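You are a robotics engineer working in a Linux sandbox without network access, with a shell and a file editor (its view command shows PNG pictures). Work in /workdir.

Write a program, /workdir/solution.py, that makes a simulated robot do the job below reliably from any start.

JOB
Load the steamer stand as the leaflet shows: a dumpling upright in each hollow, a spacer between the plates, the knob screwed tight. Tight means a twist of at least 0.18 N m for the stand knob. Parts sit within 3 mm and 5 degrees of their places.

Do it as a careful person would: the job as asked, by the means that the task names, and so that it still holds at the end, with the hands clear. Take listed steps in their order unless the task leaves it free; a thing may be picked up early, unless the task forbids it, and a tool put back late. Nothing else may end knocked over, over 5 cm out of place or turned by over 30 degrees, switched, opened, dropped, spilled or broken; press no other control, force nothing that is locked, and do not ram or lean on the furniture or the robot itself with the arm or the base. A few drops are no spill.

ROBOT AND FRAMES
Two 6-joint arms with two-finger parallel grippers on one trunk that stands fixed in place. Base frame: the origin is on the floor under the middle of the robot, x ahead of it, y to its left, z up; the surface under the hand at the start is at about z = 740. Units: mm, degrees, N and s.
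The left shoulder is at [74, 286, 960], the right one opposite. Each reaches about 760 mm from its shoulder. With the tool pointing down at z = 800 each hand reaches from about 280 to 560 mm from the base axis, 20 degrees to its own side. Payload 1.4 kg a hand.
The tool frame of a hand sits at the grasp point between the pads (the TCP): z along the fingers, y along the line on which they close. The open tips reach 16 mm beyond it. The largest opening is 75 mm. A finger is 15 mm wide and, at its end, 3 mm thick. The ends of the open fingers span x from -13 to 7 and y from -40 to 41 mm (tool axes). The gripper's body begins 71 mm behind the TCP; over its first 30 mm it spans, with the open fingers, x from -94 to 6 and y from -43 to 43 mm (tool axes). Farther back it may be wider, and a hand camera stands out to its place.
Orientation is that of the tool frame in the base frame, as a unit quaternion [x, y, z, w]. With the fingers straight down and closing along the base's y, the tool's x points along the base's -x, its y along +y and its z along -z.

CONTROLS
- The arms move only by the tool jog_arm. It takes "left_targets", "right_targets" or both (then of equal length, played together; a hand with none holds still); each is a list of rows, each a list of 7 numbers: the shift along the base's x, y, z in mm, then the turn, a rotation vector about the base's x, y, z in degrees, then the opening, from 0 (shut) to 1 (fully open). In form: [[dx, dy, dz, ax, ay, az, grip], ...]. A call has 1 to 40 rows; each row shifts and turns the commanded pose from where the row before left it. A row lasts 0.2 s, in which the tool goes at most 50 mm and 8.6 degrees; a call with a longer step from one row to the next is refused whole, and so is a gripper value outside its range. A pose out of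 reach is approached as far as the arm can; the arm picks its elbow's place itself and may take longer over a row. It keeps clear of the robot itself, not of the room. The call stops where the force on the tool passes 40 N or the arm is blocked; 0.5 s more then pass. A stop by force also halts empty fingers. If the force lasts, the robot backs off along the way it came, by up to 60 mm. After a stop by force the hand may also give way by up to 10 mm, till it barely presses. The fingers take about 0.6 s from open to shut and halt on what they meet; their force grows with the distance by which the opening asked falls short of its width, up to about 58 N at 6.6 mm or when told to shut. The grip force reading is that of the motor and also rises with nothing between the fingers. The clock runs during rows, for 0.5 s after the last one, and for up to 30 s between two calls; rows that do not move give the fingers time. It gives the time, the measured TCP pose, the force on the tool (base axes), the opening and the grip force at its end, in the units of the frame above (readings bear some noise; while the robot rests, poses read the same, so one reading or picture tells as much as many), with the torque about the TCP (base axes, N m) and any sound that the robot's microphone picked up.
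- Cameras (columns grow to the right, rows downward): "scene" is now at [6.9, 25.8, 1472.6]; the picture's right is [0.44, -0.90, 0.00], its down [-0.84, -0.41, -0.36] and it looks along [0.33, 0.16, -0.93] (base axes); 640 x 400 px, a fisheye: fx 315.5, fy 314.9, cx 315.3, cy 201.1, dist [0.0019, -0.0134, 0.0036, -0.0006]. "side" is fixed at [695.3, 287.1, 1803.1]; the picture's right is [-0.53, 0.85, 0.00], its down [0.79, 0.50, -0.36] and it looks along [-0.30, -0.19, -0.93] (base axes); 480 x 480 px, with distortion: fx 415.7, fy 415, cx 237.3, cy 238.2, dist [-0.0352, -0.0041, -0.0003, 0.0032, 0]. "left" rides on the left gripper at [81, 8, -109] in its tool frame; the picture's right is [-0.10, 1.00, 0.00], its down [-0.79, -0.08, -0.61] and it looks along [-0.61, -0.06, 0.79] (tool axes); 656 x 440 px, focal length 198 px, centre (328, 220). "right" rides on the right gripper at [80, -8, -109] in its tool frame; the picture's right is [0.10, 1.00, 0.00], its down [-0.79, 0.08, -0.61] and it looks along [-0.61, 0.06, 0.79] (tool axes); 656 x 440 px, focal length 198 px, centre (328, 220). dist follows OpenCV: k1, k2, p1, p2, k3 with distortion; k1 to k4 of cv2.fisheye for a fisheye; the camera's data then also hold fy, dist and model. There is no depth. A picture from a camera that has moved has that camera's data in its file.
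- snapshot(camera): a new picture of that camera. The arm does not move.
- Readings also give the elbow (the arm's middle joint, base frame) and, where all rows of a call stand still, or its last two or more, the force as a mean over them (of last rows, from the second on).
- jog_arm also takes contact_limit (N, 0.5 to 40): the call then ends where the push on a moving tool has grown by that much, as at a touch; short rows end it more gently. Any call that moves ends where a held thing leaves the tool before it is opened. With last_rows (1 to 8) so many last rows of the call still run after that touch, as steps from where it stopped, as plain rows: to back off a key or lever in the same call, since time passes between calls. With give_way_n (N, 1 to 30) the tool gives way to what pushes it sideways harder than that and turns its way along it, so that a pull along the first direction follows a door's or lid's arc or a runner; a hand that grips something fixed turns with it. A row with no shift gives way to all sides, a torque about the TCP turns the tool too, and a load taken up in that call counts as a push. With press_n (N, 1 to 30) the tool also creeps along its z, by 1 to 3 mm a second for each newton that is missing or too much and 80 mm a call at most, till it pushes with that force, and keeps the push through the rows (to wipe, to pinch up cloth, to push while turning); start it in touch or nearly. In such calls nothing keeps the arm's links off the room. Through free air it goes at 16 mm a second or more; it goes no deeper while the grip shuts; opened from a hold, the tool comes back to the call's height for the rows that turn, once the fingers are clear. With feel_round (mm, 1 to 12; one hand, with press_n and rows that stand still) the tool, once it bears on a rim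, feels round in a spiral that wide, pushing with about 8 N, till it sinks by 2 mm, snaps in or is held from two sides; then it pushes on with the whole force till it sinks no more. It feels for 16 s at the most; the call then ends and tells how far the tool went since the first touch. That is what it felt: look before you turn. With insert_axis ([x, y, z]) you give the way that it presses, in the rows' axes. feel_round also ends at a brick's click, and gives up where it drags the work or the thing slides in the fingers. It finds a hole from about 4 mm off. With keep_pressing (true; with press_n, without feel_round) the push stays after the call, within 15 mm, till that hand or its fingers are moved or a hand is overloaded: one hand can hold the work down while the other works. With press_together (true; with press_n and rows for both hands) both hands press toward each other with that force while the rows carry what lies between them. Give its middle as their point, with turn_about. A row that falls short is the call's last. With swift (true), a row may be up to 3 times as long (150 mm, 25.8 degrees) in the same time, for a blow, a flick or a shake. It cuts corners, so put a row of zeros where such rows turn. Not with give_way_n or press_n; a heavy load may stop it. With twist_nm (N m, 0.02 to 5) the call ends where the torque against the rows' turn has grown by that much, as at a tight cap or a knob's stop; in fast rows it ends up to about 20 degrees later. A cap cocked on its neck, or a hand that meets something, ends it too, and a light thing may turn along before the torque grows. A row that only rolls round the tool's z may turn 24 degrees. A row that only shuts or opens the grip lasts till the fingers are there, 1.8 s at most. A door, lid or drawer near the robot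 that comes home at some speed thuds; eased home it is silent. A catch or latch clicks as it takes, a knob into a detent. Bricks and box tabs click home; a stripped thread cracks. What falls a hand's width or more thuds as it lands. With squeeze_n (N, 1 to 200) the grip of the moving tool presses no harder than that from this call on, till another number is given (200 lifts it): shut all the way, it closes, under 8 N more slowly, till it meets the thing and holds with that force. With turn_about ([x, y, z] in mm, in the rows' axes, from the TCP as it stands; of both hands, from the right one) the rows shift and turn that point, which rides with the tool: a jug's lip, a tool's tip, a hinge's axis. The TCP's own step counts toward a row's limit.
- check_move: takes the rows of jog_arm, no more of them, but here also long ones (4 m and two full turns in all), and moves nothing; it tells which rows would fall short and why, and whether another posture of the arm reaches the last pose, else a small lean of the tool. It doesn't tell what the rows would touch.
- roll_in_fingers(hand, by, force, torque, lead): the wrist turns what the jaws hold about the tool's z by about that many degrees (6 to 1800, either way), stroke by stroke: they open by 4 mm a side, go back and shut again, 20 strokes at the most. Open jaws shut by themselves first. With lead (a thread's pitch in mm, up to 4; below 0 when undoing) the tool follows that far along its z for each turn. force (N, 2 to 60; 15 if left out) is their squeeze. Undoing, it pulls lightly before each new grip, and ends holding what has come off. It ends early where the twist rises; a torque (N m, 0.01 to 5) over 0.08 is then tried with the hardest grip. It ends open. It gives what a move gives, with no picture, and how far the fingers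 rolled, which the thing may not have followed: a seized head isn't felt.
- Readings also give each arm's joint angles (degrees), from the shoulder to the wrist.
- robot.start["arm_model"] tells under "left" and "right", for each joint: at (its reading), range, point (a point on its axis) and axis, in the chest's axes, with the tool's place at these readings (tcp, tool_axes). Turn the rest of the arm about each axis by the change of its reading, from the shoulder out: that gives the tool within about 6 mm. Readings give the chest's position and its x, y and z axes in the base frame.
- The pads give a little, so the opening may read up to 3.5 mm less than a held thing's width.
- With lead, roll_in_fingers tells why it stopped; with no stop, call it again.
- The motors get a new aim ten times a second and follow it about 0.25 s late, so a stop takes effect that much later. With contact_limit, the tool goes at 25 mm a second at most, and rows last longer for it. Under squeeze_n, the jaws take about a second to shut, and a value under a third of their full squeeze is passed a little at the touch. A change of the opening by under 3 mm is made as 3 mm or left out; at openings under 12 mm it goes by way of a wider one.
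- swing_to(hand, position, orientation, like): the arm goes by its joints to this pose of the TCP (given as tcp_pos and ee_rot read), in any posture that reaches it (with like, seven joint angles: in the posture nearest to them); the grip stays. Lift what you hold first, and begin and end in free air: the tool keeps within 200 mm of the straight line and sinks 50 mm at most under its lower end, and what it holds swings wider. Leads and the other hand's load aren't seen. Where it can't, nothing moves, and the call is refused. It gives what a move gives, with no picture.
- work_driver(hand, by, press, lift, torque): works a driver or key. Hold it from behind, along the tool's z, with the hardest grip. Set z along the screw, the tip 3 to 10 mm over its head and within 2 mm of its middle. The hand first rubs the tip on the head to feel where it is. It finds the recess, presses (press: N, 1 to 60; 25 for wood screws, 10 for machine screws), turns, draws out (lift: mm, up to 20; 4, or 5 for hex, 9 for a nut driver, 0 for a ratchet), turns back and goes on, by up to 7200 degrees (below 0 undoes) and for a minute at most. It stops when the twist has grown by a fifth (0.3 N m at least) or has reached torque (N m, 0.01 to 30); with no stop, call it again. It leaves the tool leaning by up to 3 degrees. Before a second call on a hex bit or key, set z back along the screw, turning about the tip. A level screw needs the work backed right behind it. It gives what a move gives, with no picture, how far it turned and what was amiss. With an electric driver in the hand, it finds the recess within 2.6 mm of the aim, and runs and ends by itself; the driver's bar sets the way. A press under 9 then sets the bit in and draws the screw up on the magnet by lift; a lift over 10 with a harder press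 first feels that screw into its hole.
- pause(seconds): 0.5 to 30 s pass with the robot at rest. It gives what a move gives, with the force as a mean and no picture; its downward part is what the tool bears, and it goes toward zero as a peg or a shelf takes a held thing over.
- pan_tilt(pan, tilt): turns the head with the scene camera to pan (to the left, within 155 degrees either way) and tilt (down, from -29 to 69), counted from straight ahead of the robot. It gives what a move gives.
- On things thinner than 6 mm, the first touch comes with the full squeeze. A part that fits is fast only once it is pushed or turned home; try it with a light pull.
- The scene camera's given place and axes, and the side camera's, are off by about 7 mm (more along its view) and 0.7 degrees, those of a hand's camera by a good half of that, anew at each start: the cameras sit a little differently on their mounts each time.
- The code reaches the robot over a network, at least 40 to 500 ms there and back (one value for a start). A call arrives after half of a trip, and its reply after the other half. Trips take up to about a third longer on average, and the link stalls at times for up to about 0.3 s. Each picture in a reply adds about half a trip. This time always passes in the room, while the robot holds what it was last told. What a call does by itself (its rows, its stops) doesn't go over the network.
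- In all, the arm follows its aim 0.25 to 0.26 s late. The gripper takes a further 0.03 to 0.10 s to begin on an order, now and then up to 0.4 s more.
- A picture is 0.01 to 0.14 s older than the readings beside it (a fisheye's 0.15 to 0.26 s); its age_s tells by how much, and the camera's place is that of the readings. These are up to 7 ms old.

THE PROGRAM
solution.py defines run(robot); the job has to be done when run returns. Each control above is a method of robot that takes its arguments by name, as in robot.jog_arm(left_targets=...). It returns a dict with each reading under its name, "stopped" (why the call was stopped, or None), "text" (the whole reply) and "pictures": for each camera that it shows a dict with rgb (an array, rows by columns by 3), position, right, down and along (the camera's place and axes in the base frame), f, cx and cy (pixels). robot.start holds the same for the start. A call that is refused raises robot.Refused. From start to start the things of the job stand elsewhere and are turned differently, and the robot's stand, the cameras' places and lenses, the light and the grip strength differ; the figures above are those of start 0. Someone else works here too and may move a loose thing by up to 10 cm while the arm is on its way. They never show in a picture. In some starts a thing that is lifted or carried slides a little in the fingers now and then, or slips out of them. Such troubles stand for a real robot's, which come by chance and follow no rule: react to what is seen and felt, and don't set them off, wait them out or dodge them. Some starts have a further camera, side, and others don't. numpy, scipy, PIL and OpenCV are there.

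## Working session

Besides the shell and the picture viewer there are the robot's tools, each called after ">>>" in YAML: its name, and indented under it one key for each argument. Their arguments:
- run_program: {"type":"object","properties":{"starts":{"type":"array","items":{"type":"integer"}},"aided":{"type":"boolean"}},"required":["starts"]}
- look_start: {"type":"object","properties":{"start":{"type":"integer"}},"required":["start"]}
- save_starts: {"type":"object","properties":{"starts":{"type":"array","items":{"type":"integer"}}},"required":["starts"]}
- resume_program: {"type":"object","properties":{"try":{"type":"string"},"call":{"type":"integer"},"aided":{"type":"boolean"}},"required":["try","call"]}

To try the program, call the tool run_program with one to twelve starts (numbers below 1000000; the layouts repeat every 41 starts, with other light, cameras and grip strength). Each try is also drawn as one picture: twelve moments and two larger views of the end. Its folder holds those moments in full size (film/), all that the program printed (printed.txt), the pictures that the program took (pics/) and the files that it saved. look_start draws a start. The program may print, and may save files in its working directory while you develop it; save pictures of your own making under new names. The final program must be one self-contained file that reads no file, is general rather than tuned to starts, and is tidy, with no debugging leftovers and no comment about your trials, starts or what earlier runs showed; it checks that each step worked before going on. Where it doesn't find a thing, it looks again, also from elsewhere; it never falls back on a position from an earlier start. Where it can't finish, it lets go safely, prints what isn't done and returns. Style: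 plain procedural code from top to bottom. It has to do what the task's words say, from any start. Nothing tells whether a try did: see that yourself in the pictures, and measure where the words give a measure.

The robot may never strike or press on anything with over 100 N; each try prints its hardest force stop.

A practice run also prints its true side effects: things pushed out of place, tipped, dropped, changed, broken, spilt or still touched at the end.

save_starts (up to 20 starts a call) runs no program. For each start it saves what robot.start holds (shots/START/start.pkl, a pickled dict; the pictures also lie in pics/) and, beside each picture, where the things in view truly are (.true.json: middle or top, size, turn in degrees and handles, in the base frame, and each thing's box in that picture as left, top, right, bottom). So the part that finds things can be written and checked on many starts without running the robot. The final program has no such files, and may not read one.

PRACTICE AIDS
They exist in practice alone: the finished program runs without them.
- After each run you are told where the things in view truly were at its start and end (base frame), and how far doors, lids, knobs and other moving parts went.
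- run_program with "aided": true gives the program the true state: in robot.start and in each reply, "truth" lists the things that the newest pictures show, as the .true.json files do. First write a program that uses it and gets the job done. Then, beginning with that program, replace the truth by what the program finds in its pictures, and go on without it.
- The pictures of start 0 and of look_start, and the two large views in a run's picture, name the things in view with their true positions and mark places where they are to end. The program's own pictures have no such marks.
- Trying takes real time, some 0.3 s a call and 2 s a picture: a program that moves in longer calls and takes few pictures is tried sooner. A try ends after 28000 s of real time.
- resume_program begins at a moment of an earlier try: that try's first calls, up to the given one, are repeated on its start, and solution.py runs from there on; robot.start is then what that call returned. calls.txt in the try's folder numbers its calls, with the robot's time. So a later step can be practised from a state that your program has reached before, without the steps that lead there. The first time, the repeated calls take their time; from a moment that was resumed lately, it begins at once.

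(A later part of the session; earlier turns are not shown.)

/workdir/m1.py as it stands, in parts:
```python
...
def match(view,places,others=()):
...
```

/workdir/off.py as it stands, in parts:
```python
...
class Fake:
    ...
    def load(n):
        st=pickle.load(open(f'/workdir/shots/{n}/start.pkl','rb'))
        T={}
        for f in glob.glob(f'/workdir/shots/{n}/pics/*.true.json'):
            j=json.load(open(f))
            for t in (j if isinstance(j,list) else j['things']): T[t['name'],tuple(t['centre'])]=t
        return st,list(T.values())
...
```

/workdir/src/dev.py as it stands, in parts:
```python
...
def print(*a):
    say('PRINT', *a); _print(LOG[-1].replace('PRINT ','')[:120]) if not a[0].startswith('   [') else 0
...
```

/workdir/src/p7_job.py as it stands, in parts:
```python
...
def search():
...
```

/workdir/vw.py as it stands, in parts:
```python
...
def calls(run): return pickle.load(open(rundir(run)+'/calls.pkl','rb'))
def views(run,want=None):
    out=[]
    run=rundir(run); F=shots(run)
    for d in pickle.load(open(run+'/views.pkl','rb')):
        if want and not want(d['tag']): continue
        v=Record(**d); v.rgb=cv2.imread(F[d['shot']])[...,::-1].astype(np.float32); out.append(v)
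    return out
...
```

```bash
cd /workdir && cat src/dev.py u1.py g5.py nz2.py | cut -c1-260
```

```text
# ---- development only
import pickle as _pk, time as _tm, traceback as _tb
np.set_printoptions(precision=2, suppress=True, linewidth=170)
CALLS = []; VIEWS = []
class Proxy:
    def __init__(s, robot):
        s.r = robot; s.start = robot.start; s.Refused = robot.Refused; s.truth = []; s.n = 0; s.base = 0; s.shots = 0; s.time = 0; s.last = robot.start
        CALLS.append(('start', {}, robot.start))
    def __getattr__(s, name):
        def call(**kw):
            s.n += 1
            try: r = getattr(s.r, name)(**kw)
            except s.Refused as e:
                CALLS.append((name, {**kw, 'why': str(e)}, 'refused')); print('   [%d] refused %s' % (s.n, e)); raise
            s.time = r.get('time', s.time); s.last = r
            if name == 'snapshot': s.truth = r.get('truth') or []
            for p in (r.get('pictures') or {}).values(): p['shot'] = s.shots; s.shots += 1
            rr = dict(r)
            if rr.get('pictures'):
                rr['pictures'] = {c: {**p, 'rgb': None} for c, p in rr['pictures'].items()}
            CALLS.append((name, kw, rr))
            extra = [l for l in r['text'].split('\n') if not l.startswith(('left_', 'right_', 'chest', 'head', 'time', 'taken', 'left joints', 'right joints'))]
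            if extra: print('   [%d] %s' % (s.n, ' / '.join(extra)[:400]))
            return r
        return call
def tag(view, name):
    VIEWS.append(dict(tag=name, call=W.robot.n, camera=view.camera, place=view.place, axes=view.axes, focal=view.focal, centre=view.centre,
        lens={k: v for k, v in view.lens.items() if k != 'rgb'}, shot=view.lens['shot'],
        tool=view_tool_pose(W.arms[view.camera], view) if view.camera in HANDS else None, width=getattr(view, 'width', None)))
    return view
LOG = []; _print = print
def say(*a):
    LOG.append(' '.join(['[%d %.0fs]' % (W.robot.n + W.robot.base, W.robot.time)] + [str(x) for x in a]))
def print(*a):
    say('PRINT', *a); _print(LOG[-1].replace('PRINT ','')[:120]) if not a[0].startswith('   [') else 0
NAMES = {'stand': 'steamer stand', 'plate': 'steamer plate', 'spacer': 'brass spacer', 'knob': 'stand knob', 'dumpling': 'rice dumpling'}
def vs_truth(thing):
    """true base minus believed base, true tilt and yaw"""
    T = [t for t in W.robot.truth if t['name'] == NAMES[thing.kind]]
    if not T: return 'T none'
    D = [np.array(t['centre']) - (20 if thing.kind == 'dumpling' else HEIGHT[thing.kind] / 2) * thing.axes[:, 2] - thing.place for t in T]
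    n = np.argmin(length(np.array(D)))
    return 'T %s tilt %s' % (np.round(D[n], 1), T[n].get('tilt'))
def truth(name):
    return [np.array(t['centre']) for t in W.robot.start.get('truth', []) if t['name'] == name]
def dev_run(robot, body):
    t = _tm.time(); c = _tm.process_time()
    try: body(Proxy(robot))
    except Exception: LOG.append(_tb.format_exc()); _print(_tb.format_exc()[-500:])
    finally:
        if type(robot).__name__ != 'Replay':
            _pk.dump(CALLS, open('calls.pkl', 'wb')); _pk.dump(VIEWS, open('views.pkl', 'wb'))
            open('log.txt', 'w').write('\n'.join(LOG) + '\n')
        _print('real %.0f cpu %.0f' % (_tm.time() - t, _tm.process_time() - c))
_look = look
def look(arm):
    import inspect
    return tag(_look(arm), inspect.stack()[1].function)
note = say
def miss_of(arm, place, axes):
    p, a = tool_pose(arm); return np.r_[p - place, turn_of(a @ axes.T)]
class _P(_pk.Pickler):
    def persistent_id(s, o): return 'R' if o is Record else None
    def reducer_override(s, o):
        if isinstance(o, Record): return (Record, (), vars(o))
        return NotImplemented
class _U(_pk.Unpickler):
    def persistent_load(s, i): return Record
def checkpoint():
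    if type(W.robot.r).__name__ == 'Replay': return
    d = {k: v for k, v in vars(W).items() if k != 'robot'}; d['map_looks'] = d['map_looks'].astype(np.uint8)
    keep = {n: a.view for n, a in W.arms.items()}
    for a in W.arms.values(): a.view = a.view and Record(camera=a.name, rgb=np.zeros((440, 656, 3), np.uint8)[..., :0], lens={}, focal=a.view.focal, centre=a.view.centre)
    with open('state_%02d_%d.pkl' % (len(stack()), W.robot.n + W.robot.base), 'wb') as f: _P(f, 4).dump(d)
    for n, a in W.arms.items(): a.view = keep[n]
    say('== stack', len(stack()))
def load_state(robot, path):
    vars(W).clear(); vars(W).update(_U(open(path, 'rb')).load()); W.robot = robot; W.map_looks = W.map_looks.astype(np.float32)
    if robot is not None: robot.base = int(path.split('_')[-1][:-4])
    W.to_leaflet=W.walls[1][0]; W.gathered=getattr(W,'gathered',len(stack())>1)
    for a in W.arms.values(): a.slips=getattr(a,'slips',0)
    if not hasattr(W,'mirages'):
        W.mirages=[]
        for t in W.things: t.sure=True; t.tilt=None
        for a in W.arms.values(): a.pinch=0; a.shut=False
    for n,a in W.arms.items():
        if not hasattr(a,'bears'):
            a.bears=0.0; W.sightings[n]=[(q,w,gravity_torques(a,q)[0],p,x) for q,w,p,x in W.sightings[n]]
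_head_view = head_view
def head_view(*a): return tag(_head_view(*a), 'head')
_wake = wake
def wake(robot): _wake(robot)
_run = run
import off,sys,glob
from off import *
def last(run,n=-1):
    F=sorted(glob.glob('runs/%s/state_*'%run),key=lambda f:int(f.split('_')[-1][:-4])); load_state(Fake(None),F[n])
if __name__=='__main__':
  for run in ('035_start9','035_start18','035_start2'):
    last(run); t=[t for t in W.things if fallen(t) and not t.done][0]; w=waist_of(t)
    print(run,t.kind,w,lean_of(t),bearing(t.axes[:,2]),'stand',W.stand.place,'rim',plan_value(W.walls[0][0],w),[ (o.kind,round(length((waist_of(o)-w)[:2]))) for o in W.things if o is not t and length((waist_of(o)-w)[:2])<RADIUS[o.kind]+60])
    for arm in W.arms.values():
        for first in PITCHES+(55,59):
            out=''
            for a in range(0,360,15):
                h=bearing(t.axes[:,2])+a; load=fallen_load(t,h,first); p,ax=pose_for(load,t.place,np.array([h]))
                sp,g=clearance(arm,p,ax,HOLDS[t.kind].width+HOLDS[t.kind].slack,obstacles(t),close=True)
                out+='%3s'%('.' if sp[0]<1.5 else int(min(g[0],99)))
            if out.strip('. '): print(arm.name[0],'%3d'%first,out)
import off, vw, time, glob
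from off import *
def note(*a): print('     ',*[str(x).replace('np.float64','') for x in a])
off.note=note
for k in ("fit_pleats","spot","spot_stand","check_load"): setattr(off,k,off.REAL[k]); globals()[k]=off.REAL[k]
def state_before(run,call):
    F=sorted(glob.glob(vw.rundir(run)+'/state_*'),key=lambda f:int(f.split('_')[-1][:-4]))
    load_state(Fake(None),[f for f in F if int(f.split('_')[-1][:-4])<call][-1])
def V(run,want): 
    for v in vw.views(run,want):
        if v.call>45: state_before(run,v.call); classify(v); yield v
if __name__=='__main__':
  for run,cs in (('023_start4',(91,130,135)),('023_start1',None),('023_start24',(127,145,163,172))):
    seen={}
    for v in V(run,lambda t:t=='hover_over'):
        if cs and v.call not in cs: continue
        t=min(obstacles(),key=lambda t:length((t.place-v.tool[0])[:2]))
        if t.kind not in FALLEN or length((t.place-v.tool[0])[:2])>25: continue
        seen[t.kind]=seen.get(t.kind,0)+1
        if seen[t.kind]>4: continue
        t0=time.time(); f=identify(v,t.kind,waist_of(t),in_the_way(v,t.kind,t.place,t))
        print(run,v.call,t.kind,f and (waist_of(f)-waist_of(t),lean_of(f).round()),'%.1fs'%(time.time()-t0))
import sys,pickle,glob,re,numpy as np
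np.set_printoptions(precision=2,suppress=True,linewidth=200)
ALL=[]; vec=lambda s:np.array(s.split(),float)
for run in sorted(sum([glob.glob(f'/workdir/runs/{a}*') for a in sys.argv[1:] if a[0]!='-'],[])):
    VW={d['call']:d for d in pickle.load(open(run+'/views.pkl','rb'))}; L=open(run+'/log.txt').read().split('\n'); tilt=None; H={}
    for l in L:
        m=re.search(r'FETCH dumpling.*tilt (\S+)',l)
        if m: tilt=float(m[1]); H={}
        m=re.match(r'\[(\d+) \d+s\] (stack|spot dumpling True|in hand dumpling).* T \[(.*?)\]',l)
        if m and int(m[1]) in VW:
            a=VW[int(m[1])]['tool'][1][:,1]*[1,1,0]; a/=np.linalg.norm(a); R=np.array([np.cross(a,[0,0,1]),a,[0,0,1]]); H.setdefault(m[2][:2],[]).append(R@vec(m[3]))
        m=re.match(r'\[(\d+) \d+s\] NESTED \[(.*?)\] T \[(.*?)\]',l)
        if m and len(H.get('in',[]))==3 and len(H.get('st',[]))==2 and len(H['sp'])==2:
            ALL.append(np.r_[tilt,R@vec(m[2]),H['sp'][0],H['in'][0],H['in'][2],H['st'][0],H['st'][1],H['sp'][1],H['sp'][1]-H['st'][1],R@vec(m[2])+H['sp'][1]-H['st'][1]])
A=np.array(ALL); names='meas hover grip over_plate stack1 stack2 nested nested-stack trueoff'.split()
for t in np.unique(A[:,0]):
    B=A[A[:,0]==t,1:].reshape(-1,9,3); B=B[(abs(B)<9).all((1,2))]; print('tilt',t,len(B))
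    for n,k in enumerate(names): print('   %-13s'%k,B[:,n].mean(0),B[:,n].std(0))
```

```bash
cd /workdir && cat > nz3.py <<'E'
"""nz3.py RUNS : for each NESTED line, measured offset vs the true offset from the true hollow"""
import sys,pickle,glob,re,numpy as np
np.set_printoptions(precision=1,suppress=True,linewidth=200)
vec=lambda s:np.array(s.split(),float); ALL=[]
for run in sorted(sum([glob.glob(f'/workdir/runs/{a}*') for a in sys.argv[1:] if a[0]!='-'],[])):
    try: C=pickle.load(open(run+'/calls.pkl','rb')); L=open(run+'/log.txt').read().split('\n'); VW={d['call']:d for d in pickle.load(open(run+'/views.pkl','rb'))}
    except Exception: continue
    tilt=None; sp=None
    for l in L:
        m=re.search(r'FETCH dumpling \[.*?\] (\w+) tilt (\S+)',l)
        if m: arm,tilt=m[1],float(m[2])
        m=re.search(r'spot dumpling (\w+) .* (\d\.\d\d) (\d\.\d\d) (-?\d\.\d\d) doubt (\S+)',l)
        if m: sp=m.groups()
        m=re.search(r'in hand dumpling.*\] (\d+\.\d) (\d+\.\d) T',l)
        if m: w=float(m[1])
        m=re.match(r'\[(\d+) \d+s\] NESTED \[(.*?)\] T \[(.*?)\]',l)
        if not m or int(m[1])>=len(C) or C[int(m[1])][0]!='snapshot': continue
        T=C[int(m[1])][2].get('truth') or []; P=[t for t in T if 'plate' in t['name'] and t['centre'][2]>770]; D=[t for t in T if 'dumpling' in t['name']]
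        if not P or not D: continue
        p=max(P,key=lambda t:t['centre'][2]); tool=VW[int(m[1])]['tool']
        D=[d for d in D if d['centre'][2]>p['centre'][2]]
        if not D: continue
        d=min(D,key=lambda d:np.linalg.norm(np.array(d['centre'][:2])-tool[0][:2]))
        r=np.array(d['centre'][:2])-p['centre'][:2]; a=np.degrees(np.arctan2(r[1],r[0])); y=p.get('yaw') or 0
        k=y+90*np.round((a-y)/90); off=r-50*np.array([np.cos(np.radians(k)),np.sin(np.radians(k))])
        k2=y+45+90*np.round((a-y-45)/90); off2=r-50*np.array([np.cos(np.radians(k2)),np.sin(np.radians(k2))])
        off=min(off,off2,key=np.linalg.norm)
        me=vec(m[2])[:2]; ALL.append([tilt,w,*me,*off,float(sp[3]),float(sp[4])])
        if np.linalg.norm(me)>3 or np.linalg.norm(off)>2.6: print(run[-11:],m[1],arm,tilt,'w',w,'meas',me,'true',off,'%.1f'%np.linalg.norm(off),'z',d['centre'][2]-p['centre'][2],d.get('tilt'),sp[3:])
A=np.array(ALL)
for t in np.unique(A[:,0]):
    B=A[(A[:,0]==t)&(A[:,1]>28)]; print(t,len(B),'true rms',np.sqrt((B[:,4:6]**2).sum(1).mean()).round(2),'meas rms',np.sqrt((B[:,2:4]**2).sum(1).mean()).round(2),'err rms',np.sqrt(((B[:,2:4]-B[:,4:6])**2).sum(1).mean()).round(2))
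E
python nz3.py 040 036 2>&1 | tail -70
```

```text
036_start18 618 right 35.0 w 31.2 meas [-2.7  3.2] true [-1.2 -1.3] 1.7 z 9.0 0 ('0.78', '0.62')
036_start18 954 left -0.0 w 31.2 meas [-0.9  3.4] true [-0.   2.7] 2.7 z 6.0 3 ('0.62', '0.23')
036_start18 999 left 12.0 w 30.4 meas [-0.6  3.1] true [1.7 1.4] 2.2 z 6.0 4 ('0.69', '0.18')
036_start19 224 left -0.0 w 25.4 meas [-0.   0.9] true [ 3.1 -0.7] 3.1 z 9.0 0 ('0.43', '0.17')
036_start19 641 left -0.0 w 30.4 meas [-0.2 -2.4] true [-0.2 -3.1] 3.1 z 9.0 0 ('0.72', '0.19')
036_start19 774 right -0.0 w 30.8 meas [-0.3  1. ] true [3.3 0.9] 3.4 z 10.0 9 ('0.48', '0.40')
036_start19 1353 right 35.0 w 32.4 meas [2.5 1.7] true [2.7 0.1] 2.7 z 9.0 0 ('0.79', '0.42')
036_start21 475 left 12.0 w 31.2 meas [-1.1  2.1] true [-0.5  2.9] 2.9 z 9.0 0 ('0.76', '0.16')
036_start21 495 left -0.0 w 32.0 meas [-1.3 -1. ] true [-0.9 -2.5] 2.7 z 9.0 0 ('0.73', '0.16')
036_start21 516 left -0.0 w 30.9 meas [0.5 1.8] true [2.5 1.1] 2.7 z 9.0 0 ('0.65', '0.26')
040_start55 486 left 35.0 w 31.0 meas [-3.9  0.4] true [-2.5 -0. ] 2.5 z 9.0 0 ('0.70', '0.46')
040_start55 567 right 24.0 w 24.2 meas [-4.  -3.7] true [-1.   0.5] 1.1 z 9.0 0 ('0.47', '0.93')
040_start55 691 right 24.0 w 27.2 meas [-6.  -3.3] true [-3.  -0.5] 3.0 z 9.0 0 ('0.46', '0.68')
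040_start55 740 right 24.0 w 25.2 meas [-2.1 -4.2] true [ 0.  -0.5] 0.5 z 9.0 0 ('0.45', '0.58')
040_start55 787 right 24.0 w 24.7 meas [-3.5 -3. ] true [0.  0.5] 0.5 z 9.0 0 ('0.45', '0.61')
040_start55 829 right 24.0 w 24.7 meas [-2.1 -2.4] true [-1.   0.5] 1.1 z 9.0 0 ('0.52', '0.56')
040_start55 851 right 35.0 w 31.4 meas [0.7 3.7] true [ 1.  -0.5] 1.1 z 9.0 0 ('0.79', '0.57')
040_start55 949 left -0.0 w 27.4 meas [-3.   4.3] true [-1.   0.5] 1.1 z 9.0 0 ('0.51', '0.36')
040_start59 487 right 24.0 w 32.0 meas [0.5 2.1] true [0.7 2.9] 3.0 z 9.0 0 ('0.72', '0.49')
040_start59 510 right 24.0 w 32.0 meas [-0.9 -0.1] true [1.7 2.9] 3.4 z 9.0 0 ('0.63', '0.43')
040_start60 582 right -0.0 w 31.0 meas [-2.7 -1.8] true [-0.7 -3.1] 3.1 z 9.0 1 ('0.51', '0.77')
040_start61 174 right -0.0 w 31.1 meas [-1.7 -1.2] true [-1.9 -2.6] 3.3 z 9.0 0 ('0.80', '0.17')
040_start62 434 left -0.0 w 31.2 meas [-0.3  1.9] true [2.  2.1] 2.9 z 9.0 0 ('0.65', '0.27')
040_start63 177 right -0.0 w 32.0 meas [-0.5  2.1] true [1.1 2.8] 3.0 z 9.0 1 ('0.49', '0.47')
040_start63 437 left 24.0 w 31.1 meas [-2.3  3.6] true [-2.2  0.9] 2.4 z 7.0 3 ('0.63', '0.26')
-12.0 1 true rms 2.1 meas rms 1.05 err rms 1.44
-0.0 87 true rms 1.83 meas rms 1.56 err rms 1.42
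12.0 26 true rms 1.62 meas rms 1.58 err rms 1.17
24.0 15 true rms 1.85 meas rms 2.13 err rms 2.14
35.0 6 true rms 2.03 meas rms 3.28 err rms 2.85
45.0 2 true rms 1.65 meas rms 1.71 err rms 2.36
```

```bash
cd /workdir && cat src/p4_things.py
```

```text
# ---------------------------------------------------------------- shapes

# Every part is round. Its outline is given as (radius, height above its base).
PROFILES = {
    "stand": [(62, 2.6), (13.5, 15), (12, 22)],
    "rod": [(4, 0), (4, 168)],
    "plate": [(63, 0), (76, 11), (84, 11), (84, 12.2), (12, 12.2), (12, 28)],
    "spacer": [(11, 0), (11, 23), (10, 24)],
    "knob": [(11, 0), (11, 9), (14.7, 13), (14.7, 29), (12, 32)],
    "dumpling": [(12, 0), (15.8, 2.5), (18.2, 6.5), (19.2, 11.5), (18.8, 16), (16.8, 21.5), (12.8, 27), (7.5, 32), (3.2, 36), (1.5, 39)]}
HEIGHT = {kind: profile[-1][1] for kind, profile in PROFILES.items()}
RADIUS = {kind: max(r for r, _ in profile) for kind, profile in PROFILES.items()}
WAIST = {"stand": 2.6, "plate": 12.2, "spacer": 12.0, "knob": 21.0, "dumpling": 11.5}  # where each is widest
FALLEN = {"spacer": [90], "knob": [84, 180]}  # the leans at which these can lie; a dumpling can at almost any
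SMALL = {"spacer": 30, "knob": 20, "dumpling": 42}  # the parts that can fall over, and the lean from which they right themselves
DECK = 12.2
HOLLOWS = 50 * toward(45 + 90.0 * np.arange(4)) + 3 * UP
STEAM_HOLES = np.array([r * toward(90.0 * k + angle) + DECK * UP for k in range(4)
                        for r, angle in [(58, 0), (66, -5), (66, 5), (75, -9), (75, 0), (75, 9)]])
PLEATS, PLEATED, PLEAT_ANGLES = 11, 0.43, np.arange(66) * 360 / 66
PLEAT_POINTS = np.array([np.interp(z, [15, 21, 27, 33], [16.9, 14.7, 10.5, 5.2]) * toward(PLEAT_ANGLES) + z * UP for z in np.arange(13, 30, 2.0)])
COUNT = {"stand": 1, "plate": 3, "spacer": 2, "knob": 1, "dumpling": 12}
NEAR = 45.0  # distances beyond this are of no interest


def surface_points(kind, around):
    return np.array([r * toward(a) + z * UP for r, z in PROFILES[kind] for a in np.arange(around) * 360 / around])


def distance_table(kind):
    """Signed distance to a part's surface by radius and height, in half millimetres."""
    half = np.array(PROFILES[kind], np.float32)
    polygon = np.vstack([half, half[::-1] * np.float32([-1, 1])])
    return np.array([[-cv2.pointPolygonTest(polygon, (r, z), True) for z in np.arange(-NEAR, HEIGHT[kind] + NEAR, 0.5)]
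                     for r in np.arange(0, RADIUS[kind] + NEAR, 0.5)])


CLOUDS = {kind: surface_points(kind, 72) for kind in PROFILES}
DISTANCES = {kind: distance_table(kind) for kind in PROFILES}


def new_thing(kind, place, axes=None):
    """A part; it is done once it is in its place, and sure once it is known which way up it is."""
    return Record(kind=kind, place=np.array(place, float), axes=np.eye(3) if axes is None else axes,
                  done=False, sure=False, tilt=None)


def on_thing(thing, points):
    return thing.place + points @ thing.axes.T


def surface_distance(thing, points):
    local = (points - thing.place) @ thing.axes
    return map_coordinates(DISTANCES[thing.kind], [2 * length(local[..., :2]), 2 * (local[..., 2] + NEAR)], order=1, mode="nearest")


def lean_of(thing):
    return np.degrees(np.arccos(np.clip(thing.axes[2, 2], -1, 1)))


def waist_of(thing):
    return on_thing(thing, WAIST[thing.kind] * UP)


def support_height(kind, places):
    """The level that a part rests on at these places: the table, the tray's leaf or, if it is small, a plate."""
    level = TABLE + 4.0 * (plan_value(W.room_on_leaf, places) > 0)
    for plate in W.things:
        if plate.kind == "plate" and kind in SMALL:
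            off = length((places[..., None, :] - on_thing(plate, HOLLOWS))[..., :2]).min(-1)
            over = length((places - plate.place)[..., :2]) < RADIUS["plate"]
            level = np.maximum(level, over * (plate.place[2] + np.interp(off, [7, 22], [HOLLOWS[0, 2], DECK])))
    return level


def resting(kind, place, axes=np.eye(3)):
    """A part with these axes that touches down with its waist over a place."""
    height = support_height(kind, place) - (CLOUDS[kind] @ axes[2]).min() * (axes[2, 2] < 1)
    return new_thing(kind, at_height(place - WAIST[kind] * axes[:, 2], height), axes)


def with_rod(things):
    return things + [new_thing("rod", thing.place, thing.axes) for thing in things if thing.kind == "stand"]


def hand_blocks(side, width):
    """The gripper as convex blocks in the tool's axes, each the corners of a lower and an upper rectangle."""
    def rectangle(x0, x1, y0, y1, z):
        return [(x0, y0, z), (x1, y0, z), (x1, y1, z), (x0, y1, z)]
    gap, lens = width / 2, 8 * side
    blocks = [[rectangle(-8, 7, s * gap, s * (gap + 3), 16), rectangle(-13, 7, s * gap, s * (gap + 6.5), 0)] for s in (1, -1)]
    blocks += [[rectangle(-13, 7, s * gap, s * (gap + 6.5), 0), rectangle(-66, 7, s * (gap + 2), s * (gap + 24), -62)] for s in (1, -1)]
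    boxes = [(-94, 7, -gap - 24, gap + 24, -63, -72), (-94, 6, -43, 43, -72, -101), (-72, -16, -28, 28, -101, -200),
             (-16, 78, lens - 9, lens + 9, -118, -130), (75, 100, lens - 13, lens + 13, -108, -134)]
    return np.array(blocks + [[rectangle(*box[:4], box[4]), rectangle(*box[:4], box[5])] for box in boxes], float)


# ---------------------------------------------------------------- seeing the parts

def ramp(value, zero, one):
    return np.clip((value - zero) / (one - zero), 0, 1)


def classify(view):
    """Grade each pixel as pale (steel, dough), brass, dark or leaf, with the table's red as the standard."""
    table = table_mask(view) > 0
    standard = np.median(view.rgb[table], 0) if table.sum() > 2000 else np.float32([110, 62, 53])
    red, green, blue = np.moveaxis(cv2.GaussianBlur(view.rgb, (0, 0), 0.5) * np.float32([110, 62, 53]) / standard + 0.5, -1, 0)
    dark = ramp(np.maximum(red, green), 78, 36)
    leaf = ramp(red / green, 0.98, 0.74) * ramp(blue / green, 0.85, 0.7)
    pale = ramp(green / red, 0.66, 0.88) * (1 - leaf)
    brass = ramp(blue / green, 0.72, 0.4) * ramp(red / green, 1.0, 1.15)
    view.grades = {"leaf": leaf, "spacer": brass, "knob": np.maximum(dark, pale * ramp(green, 110, 80)),
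                   "plate": pale, "stand": pale, "dumpling": pale * (1 - dark),
                   "table": 1 - np.maximum.reduce([pale, brass, dark, leaf])}


def paint(mask, view, points, border):
    hull = cv2.convexHull(np.clip(np.round(project(view, points)), -5000, 5000).astype(np.int32))
    cv2.fillConvexPoly(mask, hull, 0)
    cv2.polylines(mask, [hull], True, 0, 2 * border + 1)


def in_sight(view, others):
    """1 where a pixel shows neither the gripper nor one of these things."""
    mask = np.ones(view.rgb.shape[:2], np.float32)
    if view.camera in HANDS:
        place, axes = view.tool
        for block in hand_blocks(W.arms[view.camera].side, view.width)[:7]:
            paint(mask, view, place + block.reshape(-1, 3) @ axes.T, 2)
    for other in with_rod(others):
        points = on_thing(other, CLOUDS[other.kind][::3])
        if ((points - view.place) @ view.axes[:, 2]).min() > 15:
            paint(mask, view, points, 1)
    return mask


def outline(view, thing, count=80):
    """Points of a thing that make its silhouette, and the outward normals there in the picture."""
    cloud = on_thing(thing, CLOUDS[thing.kind])
    pixels = project(view, cloud)
    loop = cv2.convexHull(pixels.astype(np.float32), returnPoints=False).ravel()
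    steps = pixels[np.roll(loop, -1)] - pixels[loop]
    run = np.r_[0, np.cumsum(length(steps))]
    at = np.interp((np.arange(count) + 0.5) / count * run[-1], run, np.arange(len(run)))
    edge = np.minimum(at.astype(int), len(loop) - 1)
    points = cloud[loop][edge] + (at - edge)[:, None] * (cloud[np.roll(loop, -1)] - cloud[loop])[edge]
    real = surface_distance(thing, points) < 0.5
    return points[real], (unit(steps)[edge] @ np.array([[0, -1], [1, 0]]))[real]


def moved(thing, change, pivot):
    """A thing shifted (first three numbers) and turned about a pivot (last three)."""
    rotation = turn(change[3:])
    return new_thing(thing.kind, pivot + change[:3] + rotation @ (thing.place - pivot), rotation @ thing.axes)


def pixel_slopes(view, points, freedom, pivot):
    """How the pixels of points move with each freedom, a row of shift and turn."""
    motion = freedom[:, None, :3] + np.cross(np.radians(freedom[:, None, 3:]), points - pivot)
    return np.moveaxis(project(view, points + 0.01 * motion) - project(view, points), 0, -1) * 100


def fit_outline(view, thing, freedom, others=(), pivot=None):
    """Move a thing till its silhouette fits. Returns it, the share of the outline in sight, and the share of that which fits."""
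    pivot = thing.place if pivot is None else pivot
    mask, grade = in_sight(view, list(others)), view.grades[thing.kind].astype(np.float32)
    scale = view.focal[0] / length(thing.place - view.place)
    amounts = np.zeros(len(freedom))
    for reach in (12, 6, 3, 1.5, 1.5):
        points, normals = outline(view, moved(thing, amounts @ freedom, pivot))
        span = int(2 * min(reach, 0.7 * RADIUS[thing.kind]) * scale) + 7
        along = np.arange(-span, span + 1) / 2
        lines = project(view, points)[:, None] + along[:, None] * normals[:, None]
        values, clear = sample(grade, lines, 0), sample(mask, lines, 0) > 0.9
        sums = np.pad(np.cumsum(values, 1), ((0, 0), (1, 0))) / 5
        inside, outside = sums[:, 5:-5] - sums[:, :-10], sums[:, 10:] - sums[:, 5:-5]
        usable = np.lib.stride_tricks.sliding_window_view(clear, 10, axis=1).all(-1)
        where = along[4:-5] + 0.25
        best = np.argmax((inside - outside) * usable - 0.15 * abs(where) / along[-1], 1)[:, None]
        contrast = np.take_along_axis((inside - outside) * usable, best, 1)[:, 0]
        miss = where[best[:, 0]] + 2.5 * (np.take_along_axis(inside + outside, best, 1)[:, 0] - 1).clip(-0.3, 0.3)
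        slope = np.einsum("nk,nkf->nf", normals, pixel_slopes(view, points, freedom, pivot))
        start, left = amounts, miss
        for tolerance in (reach * scale, 0.5 * reach * scale, 0.3 * reach * scale + 0.3):
            weight = ramp(contrast, 0.3, 0.55) / (1 + (left / tolerance) ** 2)
            amounts = np.linalg.solve(slope.T * weight @ slope + np.eye(len(freedom)), slope.T * weight @ (miss + slope @ start))
            left = miss - slope @ (amounts - start)
    seen = usable[:, len(where) // 2]
    fits = seen & (contrast > 0.35) & (abs(left) < 0.8 + 0.9 * scale)
    found = moved(thing, amounts @ freedom, pivot)
    found.misfit = (np.where(fits, abs(left) / (0.8 + 0.9 * scale), 1) @ seen + 1) / (seen.sum() + 1)
    return found, seen.mean(), fits.sum() / max(seen.sum(), 1)


def fit_holes(view, plate, freedom, others=(), search=6.0, yaws=np.arange(-45, 45, 1.0)):
    """Move a plate till its steam holes fit. Returns it and the number of holes that do."""
    grey = cv2.GaussianBlur(np.log(view.rgb.mean(2) + 8), (0, 0), 0.5)
    size = 2 * int(2.6 * view.focal[0] / length(plate.place - view.place)) + 3
    spots = cv2.morphologyEx(grey, cv2.MORPH_BLACKHAT, np.ones((size, size))) * in_sight(view, list(others))
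    flat = sample(spots, project(view, on_thing(plate, level_grid((0, 0), 100, 1.0, DECK))), 0)
    flat = np.minimum(flat, 0.6)
    flat = cv2.GaussianBlur(flat, (0, 0), 1.2) - cv2.GaussianBlur(flat, (0, 0), 3.0)
    shifts = (square(search, 1.0) + [100, 100, 0])[:, None]
    scores = np.array([sample(flat, shifts + STEAM_HOLES @ about(2, yaw).T, 0).sum(1) for yaw in yaws])
    yaw, shift = np.unravel_index(np.argmax(scores), scores.shape)
    found = new_thing("plate", on_thing(plate, shifts[shift, 0] - [100, 100, 0]), plate.axes @ about(2, yaws[yaw]))
    pivot, amounts = on_thing(found, 20 * UP), np.zeros(len(freedom))
    patch = square(4, 0.5)[length(square(4, 0.5)) <= 4]
    for tolerance in (2.0, 1.0, 0.4, 0.3):
        now = moved(found, amounts @ freedom, pivot)
        points = on_thing(now, STEAM_HOLES)
        pixels = project(view, points[:, None] + patch @ now.axes.T)
        values = sample(spots, pixels, 0)
        peak = values.max(1)
        core = np.maximum(values - 0.4 * peak[:, None], 0) + 1e-9
        miss = (core[..., None] * pixels).sum(1) / core.sum(1)[:, None] - project(view, points)
        round_spot = (peak > 0.15) & ((core > 1e-6).mean(1) < 0.5)
        weight = round_spot / (1 + (length(miss) / tolerance) ** 2) ** 2 / 0.04
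        slope = pixel_slopes(view, points, freedom, pivot)
        amounts = np.linalg.solve(np.einsum("n,nki,nkj->ij", weight, slope, slope) + np.eye(len(freedom)),
                                  np.einsum("n,nki,nk->i", weight, slope, miss + slope @ amounts))
    return moved(found, amounts @ freedom, pivot), int((round_spot & (length(miss) < 0.5)).sum())


def fit_pleats(view, dumpling, shifts, others=(), squash=np.eye(3)):
    """Shift a dumpling till its pleats fit. Returns it and their score, which passes PLEATED where they do."""
    scale = view.focal[0] / length(dumpling.place - view.place)
    grey, mask = np.log(view.rgb.mean(2) + 8), in_sight(view, list(others))
    creases = (cv2.GaussianBlur(grey, (0, 0), 1.6 * scale) - cv2.GaussianBlur(grey, (0, 0), max(0.45 * scale, 0.5))).clip(-0.04, 0.04)
    points = dumpling.place + PLEAT_POINTS @ (squash @ dumpling.axes).T
    normals = unit(np.cross(np.gradient(points, axis=1), np.gradient(points, axis=0)))
    facing = ramp((normals * unit(view.place - points)).sum(-1), 0.2, 0.5)
    facing[0, 0] += 1e-6
    waves = np.exp(1j * PLEATS * np.radians(PLEAT_ANGLES + 0 * facing))[facing > 0]
    pixels = project(view, points[facing > 0] + shifts[:, None])
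    weight, values = facing[facing > 0] * sample(mask, pixels, 0), sample(creases, pixels, 0)
    values -= ((values * weight).sum(1) / (weight.sum(1) + 1e-6))[:, None]
    first, second = (values * weight) @ waves, (values * weight) @ waves ** 2
    strength = abs(first) + (second * np.conj(unit(first[:, None])[:, 0]) ** 2).real
    scores = strength / np.sqrt(((values ** 2 + 1e-5) * weight).sum(1) * max(facing.sum(), 150) + 1e-9)
    peak = np.maximum(scores - 0.85 * scores.max(), 1e-9) * (length(shifts - shifts[np.argmax(scores)]) < 2.5)
    return new_thing("dumpling", dumpling.place + peak @ shifts / peak.sum(), dumpling.axes), scores.max()


def square(half, step=0.75):
    """Level shifts in all directions."""
    return level_grid((0, 0), half, step, 0).reshape(-1, 3)


SINKING = 30 * np.eye(6)[2:3]
SLIDING = 30 * np.eye(6)[:2]
SLIDING_AND_SPINNING = np.diag([30, 30, 0.3, 0.1, 0.1, 30])


def resting_axes(kind, step):
    """The ways in which a small part can rest: upright, or fallen toward bearings a step apart."""
    return [np.eye(3)] + [about(2, way) @ about(1, lean) for lean in FALLEN[kind]
                          for way in range(0, 180 if kind == "spacer" else 360, step if lean < 180 else 360)]


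def identify(view, kind, place, others):
    """The resting pose in which a spacer or the knob best fits the picture near a place; None if none does."""
    options = []
    for axes in resting_axes(kind, 12):
        guess = resting(kind, place, axes)
        found, seen, fits = fit_outline(view, guess, SLIDING, others)
        if seen > 0.4 and fits > 0.6 and length(found.place - guess.place) < 15:
            options.append((0.5 - found.misfit + 0.03 * (axes[2, 2] == 1), found))
    merit, found = max(options, key=lambda option: option[0], default=(0, None))
    note("identify", kind, ['%.2f %d %d' % (m, lean_of(t), bearing(t.axes[:, 2])) for m, t in sorted(options, key=lambda o: -o[0])[:4]], options and '%.2f' % options[0][0])
    return found if merit > 0 else None


# A dumpling that may lie any way is told by the directions of the edges in a patch square to the line
# of sight. These are kept as complex numbers of twice their angle, so that light and dark don't matter.
PATCH, LIKELY = level_grid((0, 0), 29.6, 0.8, 0), 0.52
WAYS = np.array([(1 - z * z) ** 0.5 * toward(137.5 * n) + z * UP for n, z in enumerate(np.linspace(-0.998, 0.998, 500))])


def edges_of(patch):
    down, right = np.gradient(patch, 0.8)
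    return (right + 1j * down) ** 2


def filled_patch(points):
    """The area that points cover in the patch, and the edges along its border."""
    corners = cv2.convexHull(np.int32((points[..., :2].reshape(-1, 2) - PATCH[0, 0, :2]) * 20))
    area = cv2.fillConvexPoly(np.zeros(PATCH.shape[:2], np.float32), corners, 1, cv2.LINE_8, 4)
    edges = edges_of(gaussian_filter(area, 1.6))
    return area, edges / (abs(edges).max() + 1e-9)


@cache
def dumpling_patterns():
    """For each way that a dumpling's axis may point: the edges of its outline, rim and pleats, and its plain base."""
    heights = np.arange(0, 39.1, 0.5)[:, None]
    radii = np.interp(heights, *np.array(PROFILES["dumpling"]).T[::-1]) - 0.4
    skin = radii[..., None] * toward(np.arange(0, 360, 1.5)) + (heights[..., None] - WAIST["dumpling"]) * UP
    pleats = np.gradient(gaussian_filter(skin, (1.5, 0, 0)), axis=0)
    normals, patterns = unit(np.cross(np.gradient(skin, axis=1), pleats)), []
    for way in WAYS:
        axes = upright(way)
        points, shown = skin @ axes, (normals @ axes[:, 2] > 0.25) & (heights > 6) & (heights < 35)
        border, (base, rim) = filled_patch(points[::2, ::4])[1], filled_patch(points[0])
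        rim = rim * (way[2] < -0.1) * ramp(abs(border), 0.5, 0)
        inside, edges = ramp(abs(border) + abs(rim), 0.5, 0), 0 * border
        columns, rows = np.rint((points[shown][:, :2] - PATCH[0, 0, :2]) / 0.8).astype(int).T
        edges[rows, columns] = -(unit(pleats[shown] @ axes[:, :2]) @ [1, 1j]) ** 2
        edges = edges * inside + 2.2 * border + 2 * rim
        pattern = np.ravel([edges.real, edges.imag, -0.6 * base * inside * (way[2] < -0.1)])
        patterns.append(pattern / length(pattern) * max(1 - way[2] / 4, 1) / 37.5)
    return np.float32(patterns)


def facing(view, place):
    """The axes of a patch at a place, as rows; the last points at the camera."""
    back = unit(view.place - place)
    across = unit(np.cross(UP + 1e-6, back))
    return np.array([across, np.cross(back, across), back])


def edge_fields(view, patches):
    """For each patch of points, the directions of the edges there and which points are in sight."""
    grey, mask = np.log(view.rgb.mean(2) + 8), in_sight(view, held_things(view))
    for pixels in (project(view, patch) for patch in patches):
        edges = edges_of(sample(grey, pixels, 0))
        real, imaginary, energy = cv2.split(cv2.GaussianBlur(np.dstack([edges.real, edges.imag, abs(edges)]), (0, 0), 0.9))
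        yield (real + 1j * imaginary) / (energy + 1.5e-4), sample(mask, pixels, 0) > 0.9


def bare_floors(view, place):
    """The hollows near a place whose round floors can be seen; they look much like a dumpling's base."""
    plates = [plate for plate in obstacles() if plate.kind == "plate" and length((plate.place - place)[:2]) < 95]
    if not plates:
        return []
    floors = on_thing(fit_holes(view, max(plates, key=lambda plate: plate.place[2]), SLIDING_AND_SPINNING)[0], HOLLOWS)
    ring = np.exp(-2j * np.radians(bearing(PATCH))) * (abs(length(PATCH) - 15) < 2)
    return [floor for floor, (edges, clear) in zip(floors, edge_fields(view, floors[:, None, None] + PATCH))
            if (edges * ring)[clear].real.sum() > 0.43 * (abs(ring)[clear].sum() + 40)]


def match_dumpling(view, waists):
    """Scores by place and by way for a dumpling with its waist there; they pass LIKELY where one is."""
    patches = (waist + PATCH @ facing(view, waist) for waist in waists)
    fields = [np.ravel(np.float32([edges.real, edges.imag, abs(edges) - 0.3]) * clear) for edges, clear in edge_fields(view, patches)]
    nearest = np.argmax(WAYS @ facing(view, waists.mean(0)).T @ WAYS.T, 1)
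    scores = np.array(fields) @ dumpling_patterns()[nearest].T
    for floor in bare_floors(view, waists.mean(0)):
        scores[length(np.cross(unit(waists - view.place), floor + 4 * UP - view.place)) < 20] *= 0.5
    return scores


def sight_dumpling(view, waist, reach):
    """For each way, a dumpling's best score within reach of a place and the direction in which the camera then sees it."""
    waists = waist + square(reach, 1.5) @ facing(view, waist)
    scores = match_dumpling(view, waists)
    peaks = np.maximum(scores - scores.max(0) + 0.04, 0)
    return Record(scores=scores.max(0), camera=view.place, directions=unit(peaks.T @ (waists - view.place)))


def dumpling_from(sightings, waist, axis=None):
    """The dumpling that these sightings near a place agree on, its score, and its lead over all other ways."""
    scores = np.mean([sighting.scores for sighting in sightings], 0)
    near = WAYS @ (WAYS[np.argmax(scores)] if axis is None else axis)
    peak = np.maximum(scores - scores[near > 0.95].max() + 0.04, 0) * (near > 0.9)
    guess = resting("dumpling", waist, upright(unit(peak @ WAYS) if axis is None else axis).T)
    normal = np.diag([0.01, 0.01, 0.15 if axis is None else 0.01])
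    pull = normal @ (waist_of(guess) if axis is None else waist)
    for sighting in sightings:
        direction = unit(peak @ sighting.directions)
        across = (np.eye(3) - np.outer(direction, direction)) * ramp(peak @ sighting.scores / peak.sum(), 0.35, 0.7)
        normal, pull = normal + across, pull + across @ sighting.camera
    guess.place = guess.place + np.linalg.solve(normal, pull) - waist_of(guess)
    return guess, scores[near > 0.95].max(), scores[near > 0.95].max() - scores[near < 0.7].max()


def scan_for_dumpling(view, plate, known):
    """A dumpling anywhere on a plate but where those that are known lie; or None."""
    waists = plate.place + square(78, 3.0)[length(square(78, 3.0)) < 78]
    waists[:, 2] = support_height("dumpling", waists) + 17
    apart = [length(np.cross(unit(waists - view.place), on_thing(other, 16 * UP) - view.place)) > 27 for other in known]
    free = np.all(apart + [length((waists - plate.place)[:, :2]) > 25], 0)
    scores = match_dumpling(view, waists[free]).max(1) if free.any() else np.zeros(1)
    note("scan %.2f" % scores.max(), free.any() and waists[free][np.argmax(scores)])
    return resting("dumpling", waists[free][np.argmax(scores)]) if scores.max() > LIKELY else None


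def find_shapes(view, kind, middle, half, others=(), level=TABLE):
    """Things of a kind's colour and size within a square of a level, the best fitting first."""
    radius = RADIUS[kind]
    grid = level_grid(middle, half + 2 * radius, radius / 7, level + min(0.5 * HEIGHT[kind], 0.8 * radius))
    pixels = project(view, grid)
    flat, clear = sample(view.grades[kind].astype(np.float32), pixels, 0), sample(in_sight(view, list(others)), pixels, 0)
    away = length(level_grid((0, 0), 12, 1, 0)) / 7
    disc, ring = (cv2.filter2D(flat * clear, -1, np.float32(k)) / (cv2.filter2D(clear, -1, np.float32(k)) + 0.1 * k.sum())
                  for k in (away < 0.8, (away > 1.25) & (away < 1.7)))
    score = disc - ring
    peaks = (score == cv2.dilate(score, np.ones((11, 11)))) & (score > 0.3)
    found = []
    for value, spot in sorted(zip(score[peaks], grid[peaks]), key=lambda pair: -pair[0])[:40]:
        guess = resting(kind, spot) if level == TABLE else new_thing(kind, at_height(spot, level))
        thing, seen, fits = fit_outline(view, guess, SLIDING, others)
        thing, seen, fits = fit_outline(view, thing, SLIDING, others) if fits > 0.3 else (thing, seen, fits)
        if seen > 0.4 and fits > 0.5 and all(length(thing.place - other.place) > radius for _, other in found):
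            found.append((fits * (1 + seen) + value / 4, thing))
    return [thing for _, thing in sorted(found, key=lambda pair: -pair[0])]


# ---------------------------------------------------------------- the layout, from the head camera

PLAN = level_grid((450, 100), 900, 4.0, TABLE)  # the cells of the maps of the table


def plan_value(cells, points):
    index = np.clip(np.rint((points[..., :2] - PLAN[0, 0, :2]) / 4).astype(int), 0, len(PLAN) - 1)
    return cells[index[..., 1], index[..., 0]]


def distance_from(cells):
    return 4 * cv2.distanceTransform(np.uint8(~cells), cv2.DIST_L2, 5) - 2


def largest_patch(cells):
    _, labels, stats, _ = cv2.connectedComponentsWithStats(np.uint8(cells))
    return labels == 1 + np.argmax(stats[1:, cv2.CC_STAT_AREA]) if len(stats) > 1 else cells


def filled(polygon):
    corners = np.rint((polygon.reshape(-1, 2) - PLAN[0, 0, :2]) / 4).astype(np.int32)
    return cv2.fillConvexPoly(np.zeros(PLAN.shape[:2], np.uint8), corners, 1) > 0


def head_view(pan=10, tilt=55):
    W.robot.pan_tilt(pan=pan, tilt=tilt)
    W.robot.pause(seconds=0.5)
    view = new_view("scene")
    locate_view(view, 60)
    classify(view)
    return view


def map_fixtures(view):
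    """Map the table's extent, the tray and whatever else stands in the way."""
    pixels = project(view, PLAN)
    bare, leaf, pale = (sample(view.grades[name].astype(np.float32), pixels, 0) > 0.5 for name in ("table", "leaf", "plate"))
    table = filled(cv2.convexHull(np.float32(PLAN[largest_patch(cv2.erode(np.uint8(bare), np.ones((3, 3))))][:, :2])))
    leaf = largest_patch(sample(view.grades["leaf"].astype(np.float32), project(view, PLAN + 4 * UP), 0) * table > 0.5)
    if leaf.sum() < 1000:
        raise Trouble("the tray is not in sight")
    middle, size, angle = cv2.minAreaRect(np.float32(PLAN[leaf][:, :2]))
    leaf, tray = (filled(cv2.boxPoints((middle, np.add(size, rim), angle))) for rim in (0, 30))
    unknown = cv2.morphologyEx(np.uint8(table & pale & ~tray), cv2.MORPH_CLOSE, np.ones((5, 5))) > 0
    leaflet = largest_patch(unknown)
    leaflet = filled(cv2.convexHull(np.float32(PLAN[leaflet][:, :2]))) if leaflet.sum() > 2200 else leaflet & False
    crossbar = (PLAN[..., 0] < 166) & (abs(PLAN[..., 1]) < 430)
    shoulders = np.minimum(*(length((PLAN - arm.foot)[..., :2]) for arm in W.arms.values())) < 65
    W.to_leaflet = distance_from(leaflet)
    W.walls = [(distance_from(tray & ~leaf), 0, TABLE + 13), (W.to_leaflet, 0, TABLE + 240),
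               (distance_from(crossbar), 805, 882), (distance_from(shoulders), 805, 1010)]
    W.on_table = table
    W.room_on_table = np.minimum(distance_from(~table) - 10, distance_from(tray | leaflet))
    W.room_on_leaf = distance_from(~leaf)
```

```bash
cd /workdir && python nz2.py 040 036 029 2>&1 | head -34; python - <<'E'
import json,glob
f=sorted(glob.glob('/workdir/shots/0/*/*.true.json')+glob.glob('/workdir/shots/0/*.true.json'))[0]
d=json.load(open(f)); 
T=d if isinstance(d,list) else d.get('things',d)
for t in T[:16]:
    if 'dump' not in t['name'] or t is T[-1]: print(t)
E
```

```text
tilt -12.0 7
   meas          [ 0.36 -0.03  0.  ] [0.66 0.81 0.  ]
   hover         [ 0.75 -0.84  0.  ] [2.07 1.18 0.  ]
   grip          [ 0.59 -0.42  0.  ] [2.18 0.92 0.  ]
   over_plate    [ 1.26 -0.5  -0.19] [1.48 1.26 0.59]
   stack1        [ 0.32 -0.18  0.21] [1.3  1.37 0.43]
   stack2        [ 0.37 -0.11  0.3 ] [1.41 1.38 0.43]
   nested        [ 0.35 -0.18 -0.14] [1.57 1.97 0.35]
   nested-stack  [-0.02 -0.07 -0.44] [0.52 0.94 0.44]
   trueoff       [ 0.35 -0.1  -0.44] [0.73 1.34 0.44]
tilt -0.0 154
   meas          [-0.15 -0.12  0.  ] [1.14 0.89 0.  ]
   hover         [ 0.98 -0.08 -0.01] [2.16 1.97 0.11]
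   grip          [ 0.97 -0.1   0.01] [2.22 1.83 0.28]
   over_plate    [ 0.64 -0.11 -0.08] [2.01 1.8  1.02]
   stack1        [ 0.13 -0.16  0.42] [1.54 1.78 0.38]
   stack2        [ 0.14 -0.12  0.36] [1.55 1.73 0.39]
   nested        [ 0.64 -0.16 -0.07] [2.07 1.95 0.3 ]
   nested-stack  [ 0.5  -0.04 -0.44] [1.14 0.74 0.46]
   trueoff       [ 0.34 -0.16 -0.44] [1.34 1.09 0.46]
tilt 12.0 51
   meas          [-0.64  0.23  0.  ] [1.13 0.91 0.  ]
   hover         [ 1.58 -0.47 -0.1 ] [2.22 1.7  0.36]
   grip          [ 1.61 -0.37 -0.04] [2.3  1.69 0.68]
   over_plate    [ 1.62 -0.25 -0.  ] [2.48 1.47 0.9 ]
   stack1        [ 0.6  -0.15  0.39] [1.98 1.43 0.45]
   stack2        [ 0.65 -0.15  0.4 ] [1.98 1.49 0.5 ]
   nested        [ 1.95 -0.21 -0.27] [2.19 1.46 0.6 ]
   nested-stack  [ 1.3  -0.05 -0.67] [1.03 0.58 0.62]
   trueoff       [ 0.67  0.18 -0.67] [1.45 0.99 0.62]
tilt 24.0 32
   meas          [-1.18  0.26  0.  ] [1.96 1.1  0.  ]
   hover         [ 2.   -0.22  0.  ] [2.15 1.88 0.  ]
   grip          [ 1.95 -0.21  0.  ] [2.06 1.82 0.  ]
{'name': 'steamer stand', 'centre': [475.0, 20.0, 824.0], 'size': [124.0, 124.0, 168.0], 'yaw': 41.0, 'tilt': 0, 'foot_top_z': [740.0, 908.0], 'box': [314, 198, 371, 284]}
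{'name': 'steamer plate', 'centre': [346.0, 215.0, 754.0], 'size': [168.0, 168.0, 28.0], 'yaw': -90.0, 'tilt': 0, 'foot_top_z': [740.0, 768.0], 'box': [400, 90, 516, 195]}
{'name': 'brass spacer', 'centre': [636.0, -52.0, 752.0], 'size': [22.0, 22.0, 24.0], 'yaw': -112.0, 'tilt': 0, 'foot_top_z': [740.0, 764.0], 'box': [319, 264, 328, 276]}
{'name': 'steamer plate', 'centre': [382.0, 470.0, 754.0], 'size': [168.0, 168.0, 28.0], 'yaw': -95.0, 'tilt': 0, 'foot_top_z': [740.0, 768.0], 'box': [552, 88, 656, 192]}
{'name': 'brass spacer', 'centre': [605.0, -131.0, 752.0], 'size': [22.0, 22.0, 24.0], 'yaw': -62.0, 'tilt': 0, 'foot_top_z': [740.0, 764.0], 'box': [287, 260, 297, 272]}
{'name': 'steamer plate', 'centre': [518.0, 315.0, 754.0], 'size': [168.0, 168.0, 28.0], 'yaw': -50.0, 'tilt': 0, 'foot_top_z': [740.0, 768.0], 'box': [441, 188, 532, 248]}
{'name': 'rice dumpling', 'centre': [455.0, -211.0, 764.0], 'size': [38.0, 36.0, 40.0], 'yaw': 25.0, 'tilt': 0, 'foot_top_z': [744.0, 783.0], 'box': [228, 224, 243, 238]}
```

```bash
cd /workdir && ls runs/029_start3 | head -30; ls runs/029_start3/film | head -20; ls runs | tail -5; ls runs/*.png 2>/dev/null | tail -3
```

```text
calls.pkl
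calls.txt
film
film.png
log.txt
pics
printed.txt
solution.py
state_00_43.pkl
state_00_63.pkl
state_01_63.pkl
state_02_95.pkl
state_03_116.pkl
state_04_137.pkl
state_05_157.pkl
state_06_180.pkl
state_07_213.pkl
state_08_246.pkl
state_08_268.pkl
state_09_289.pkl
state_10_313.pkl
state_11_334.pkl
state_12_354.pkl
state_13_383.pkl
state_14_417.pkl
state_15_439.pkl
state_15_459.pkl
state_16_480.pkl
state_17_504.pkl
state_18_524.pkl
00_0s.png
01_49s.png
02_101s.png
03_170s.png
04_248s.png
05_364s.png
06_504s.png
07_693s.png
08_902s.png
09_1119s.png
10_1309s.png
11_1480s.png
040_start61
040_start62
040_start63
040_start64
040_start9
```

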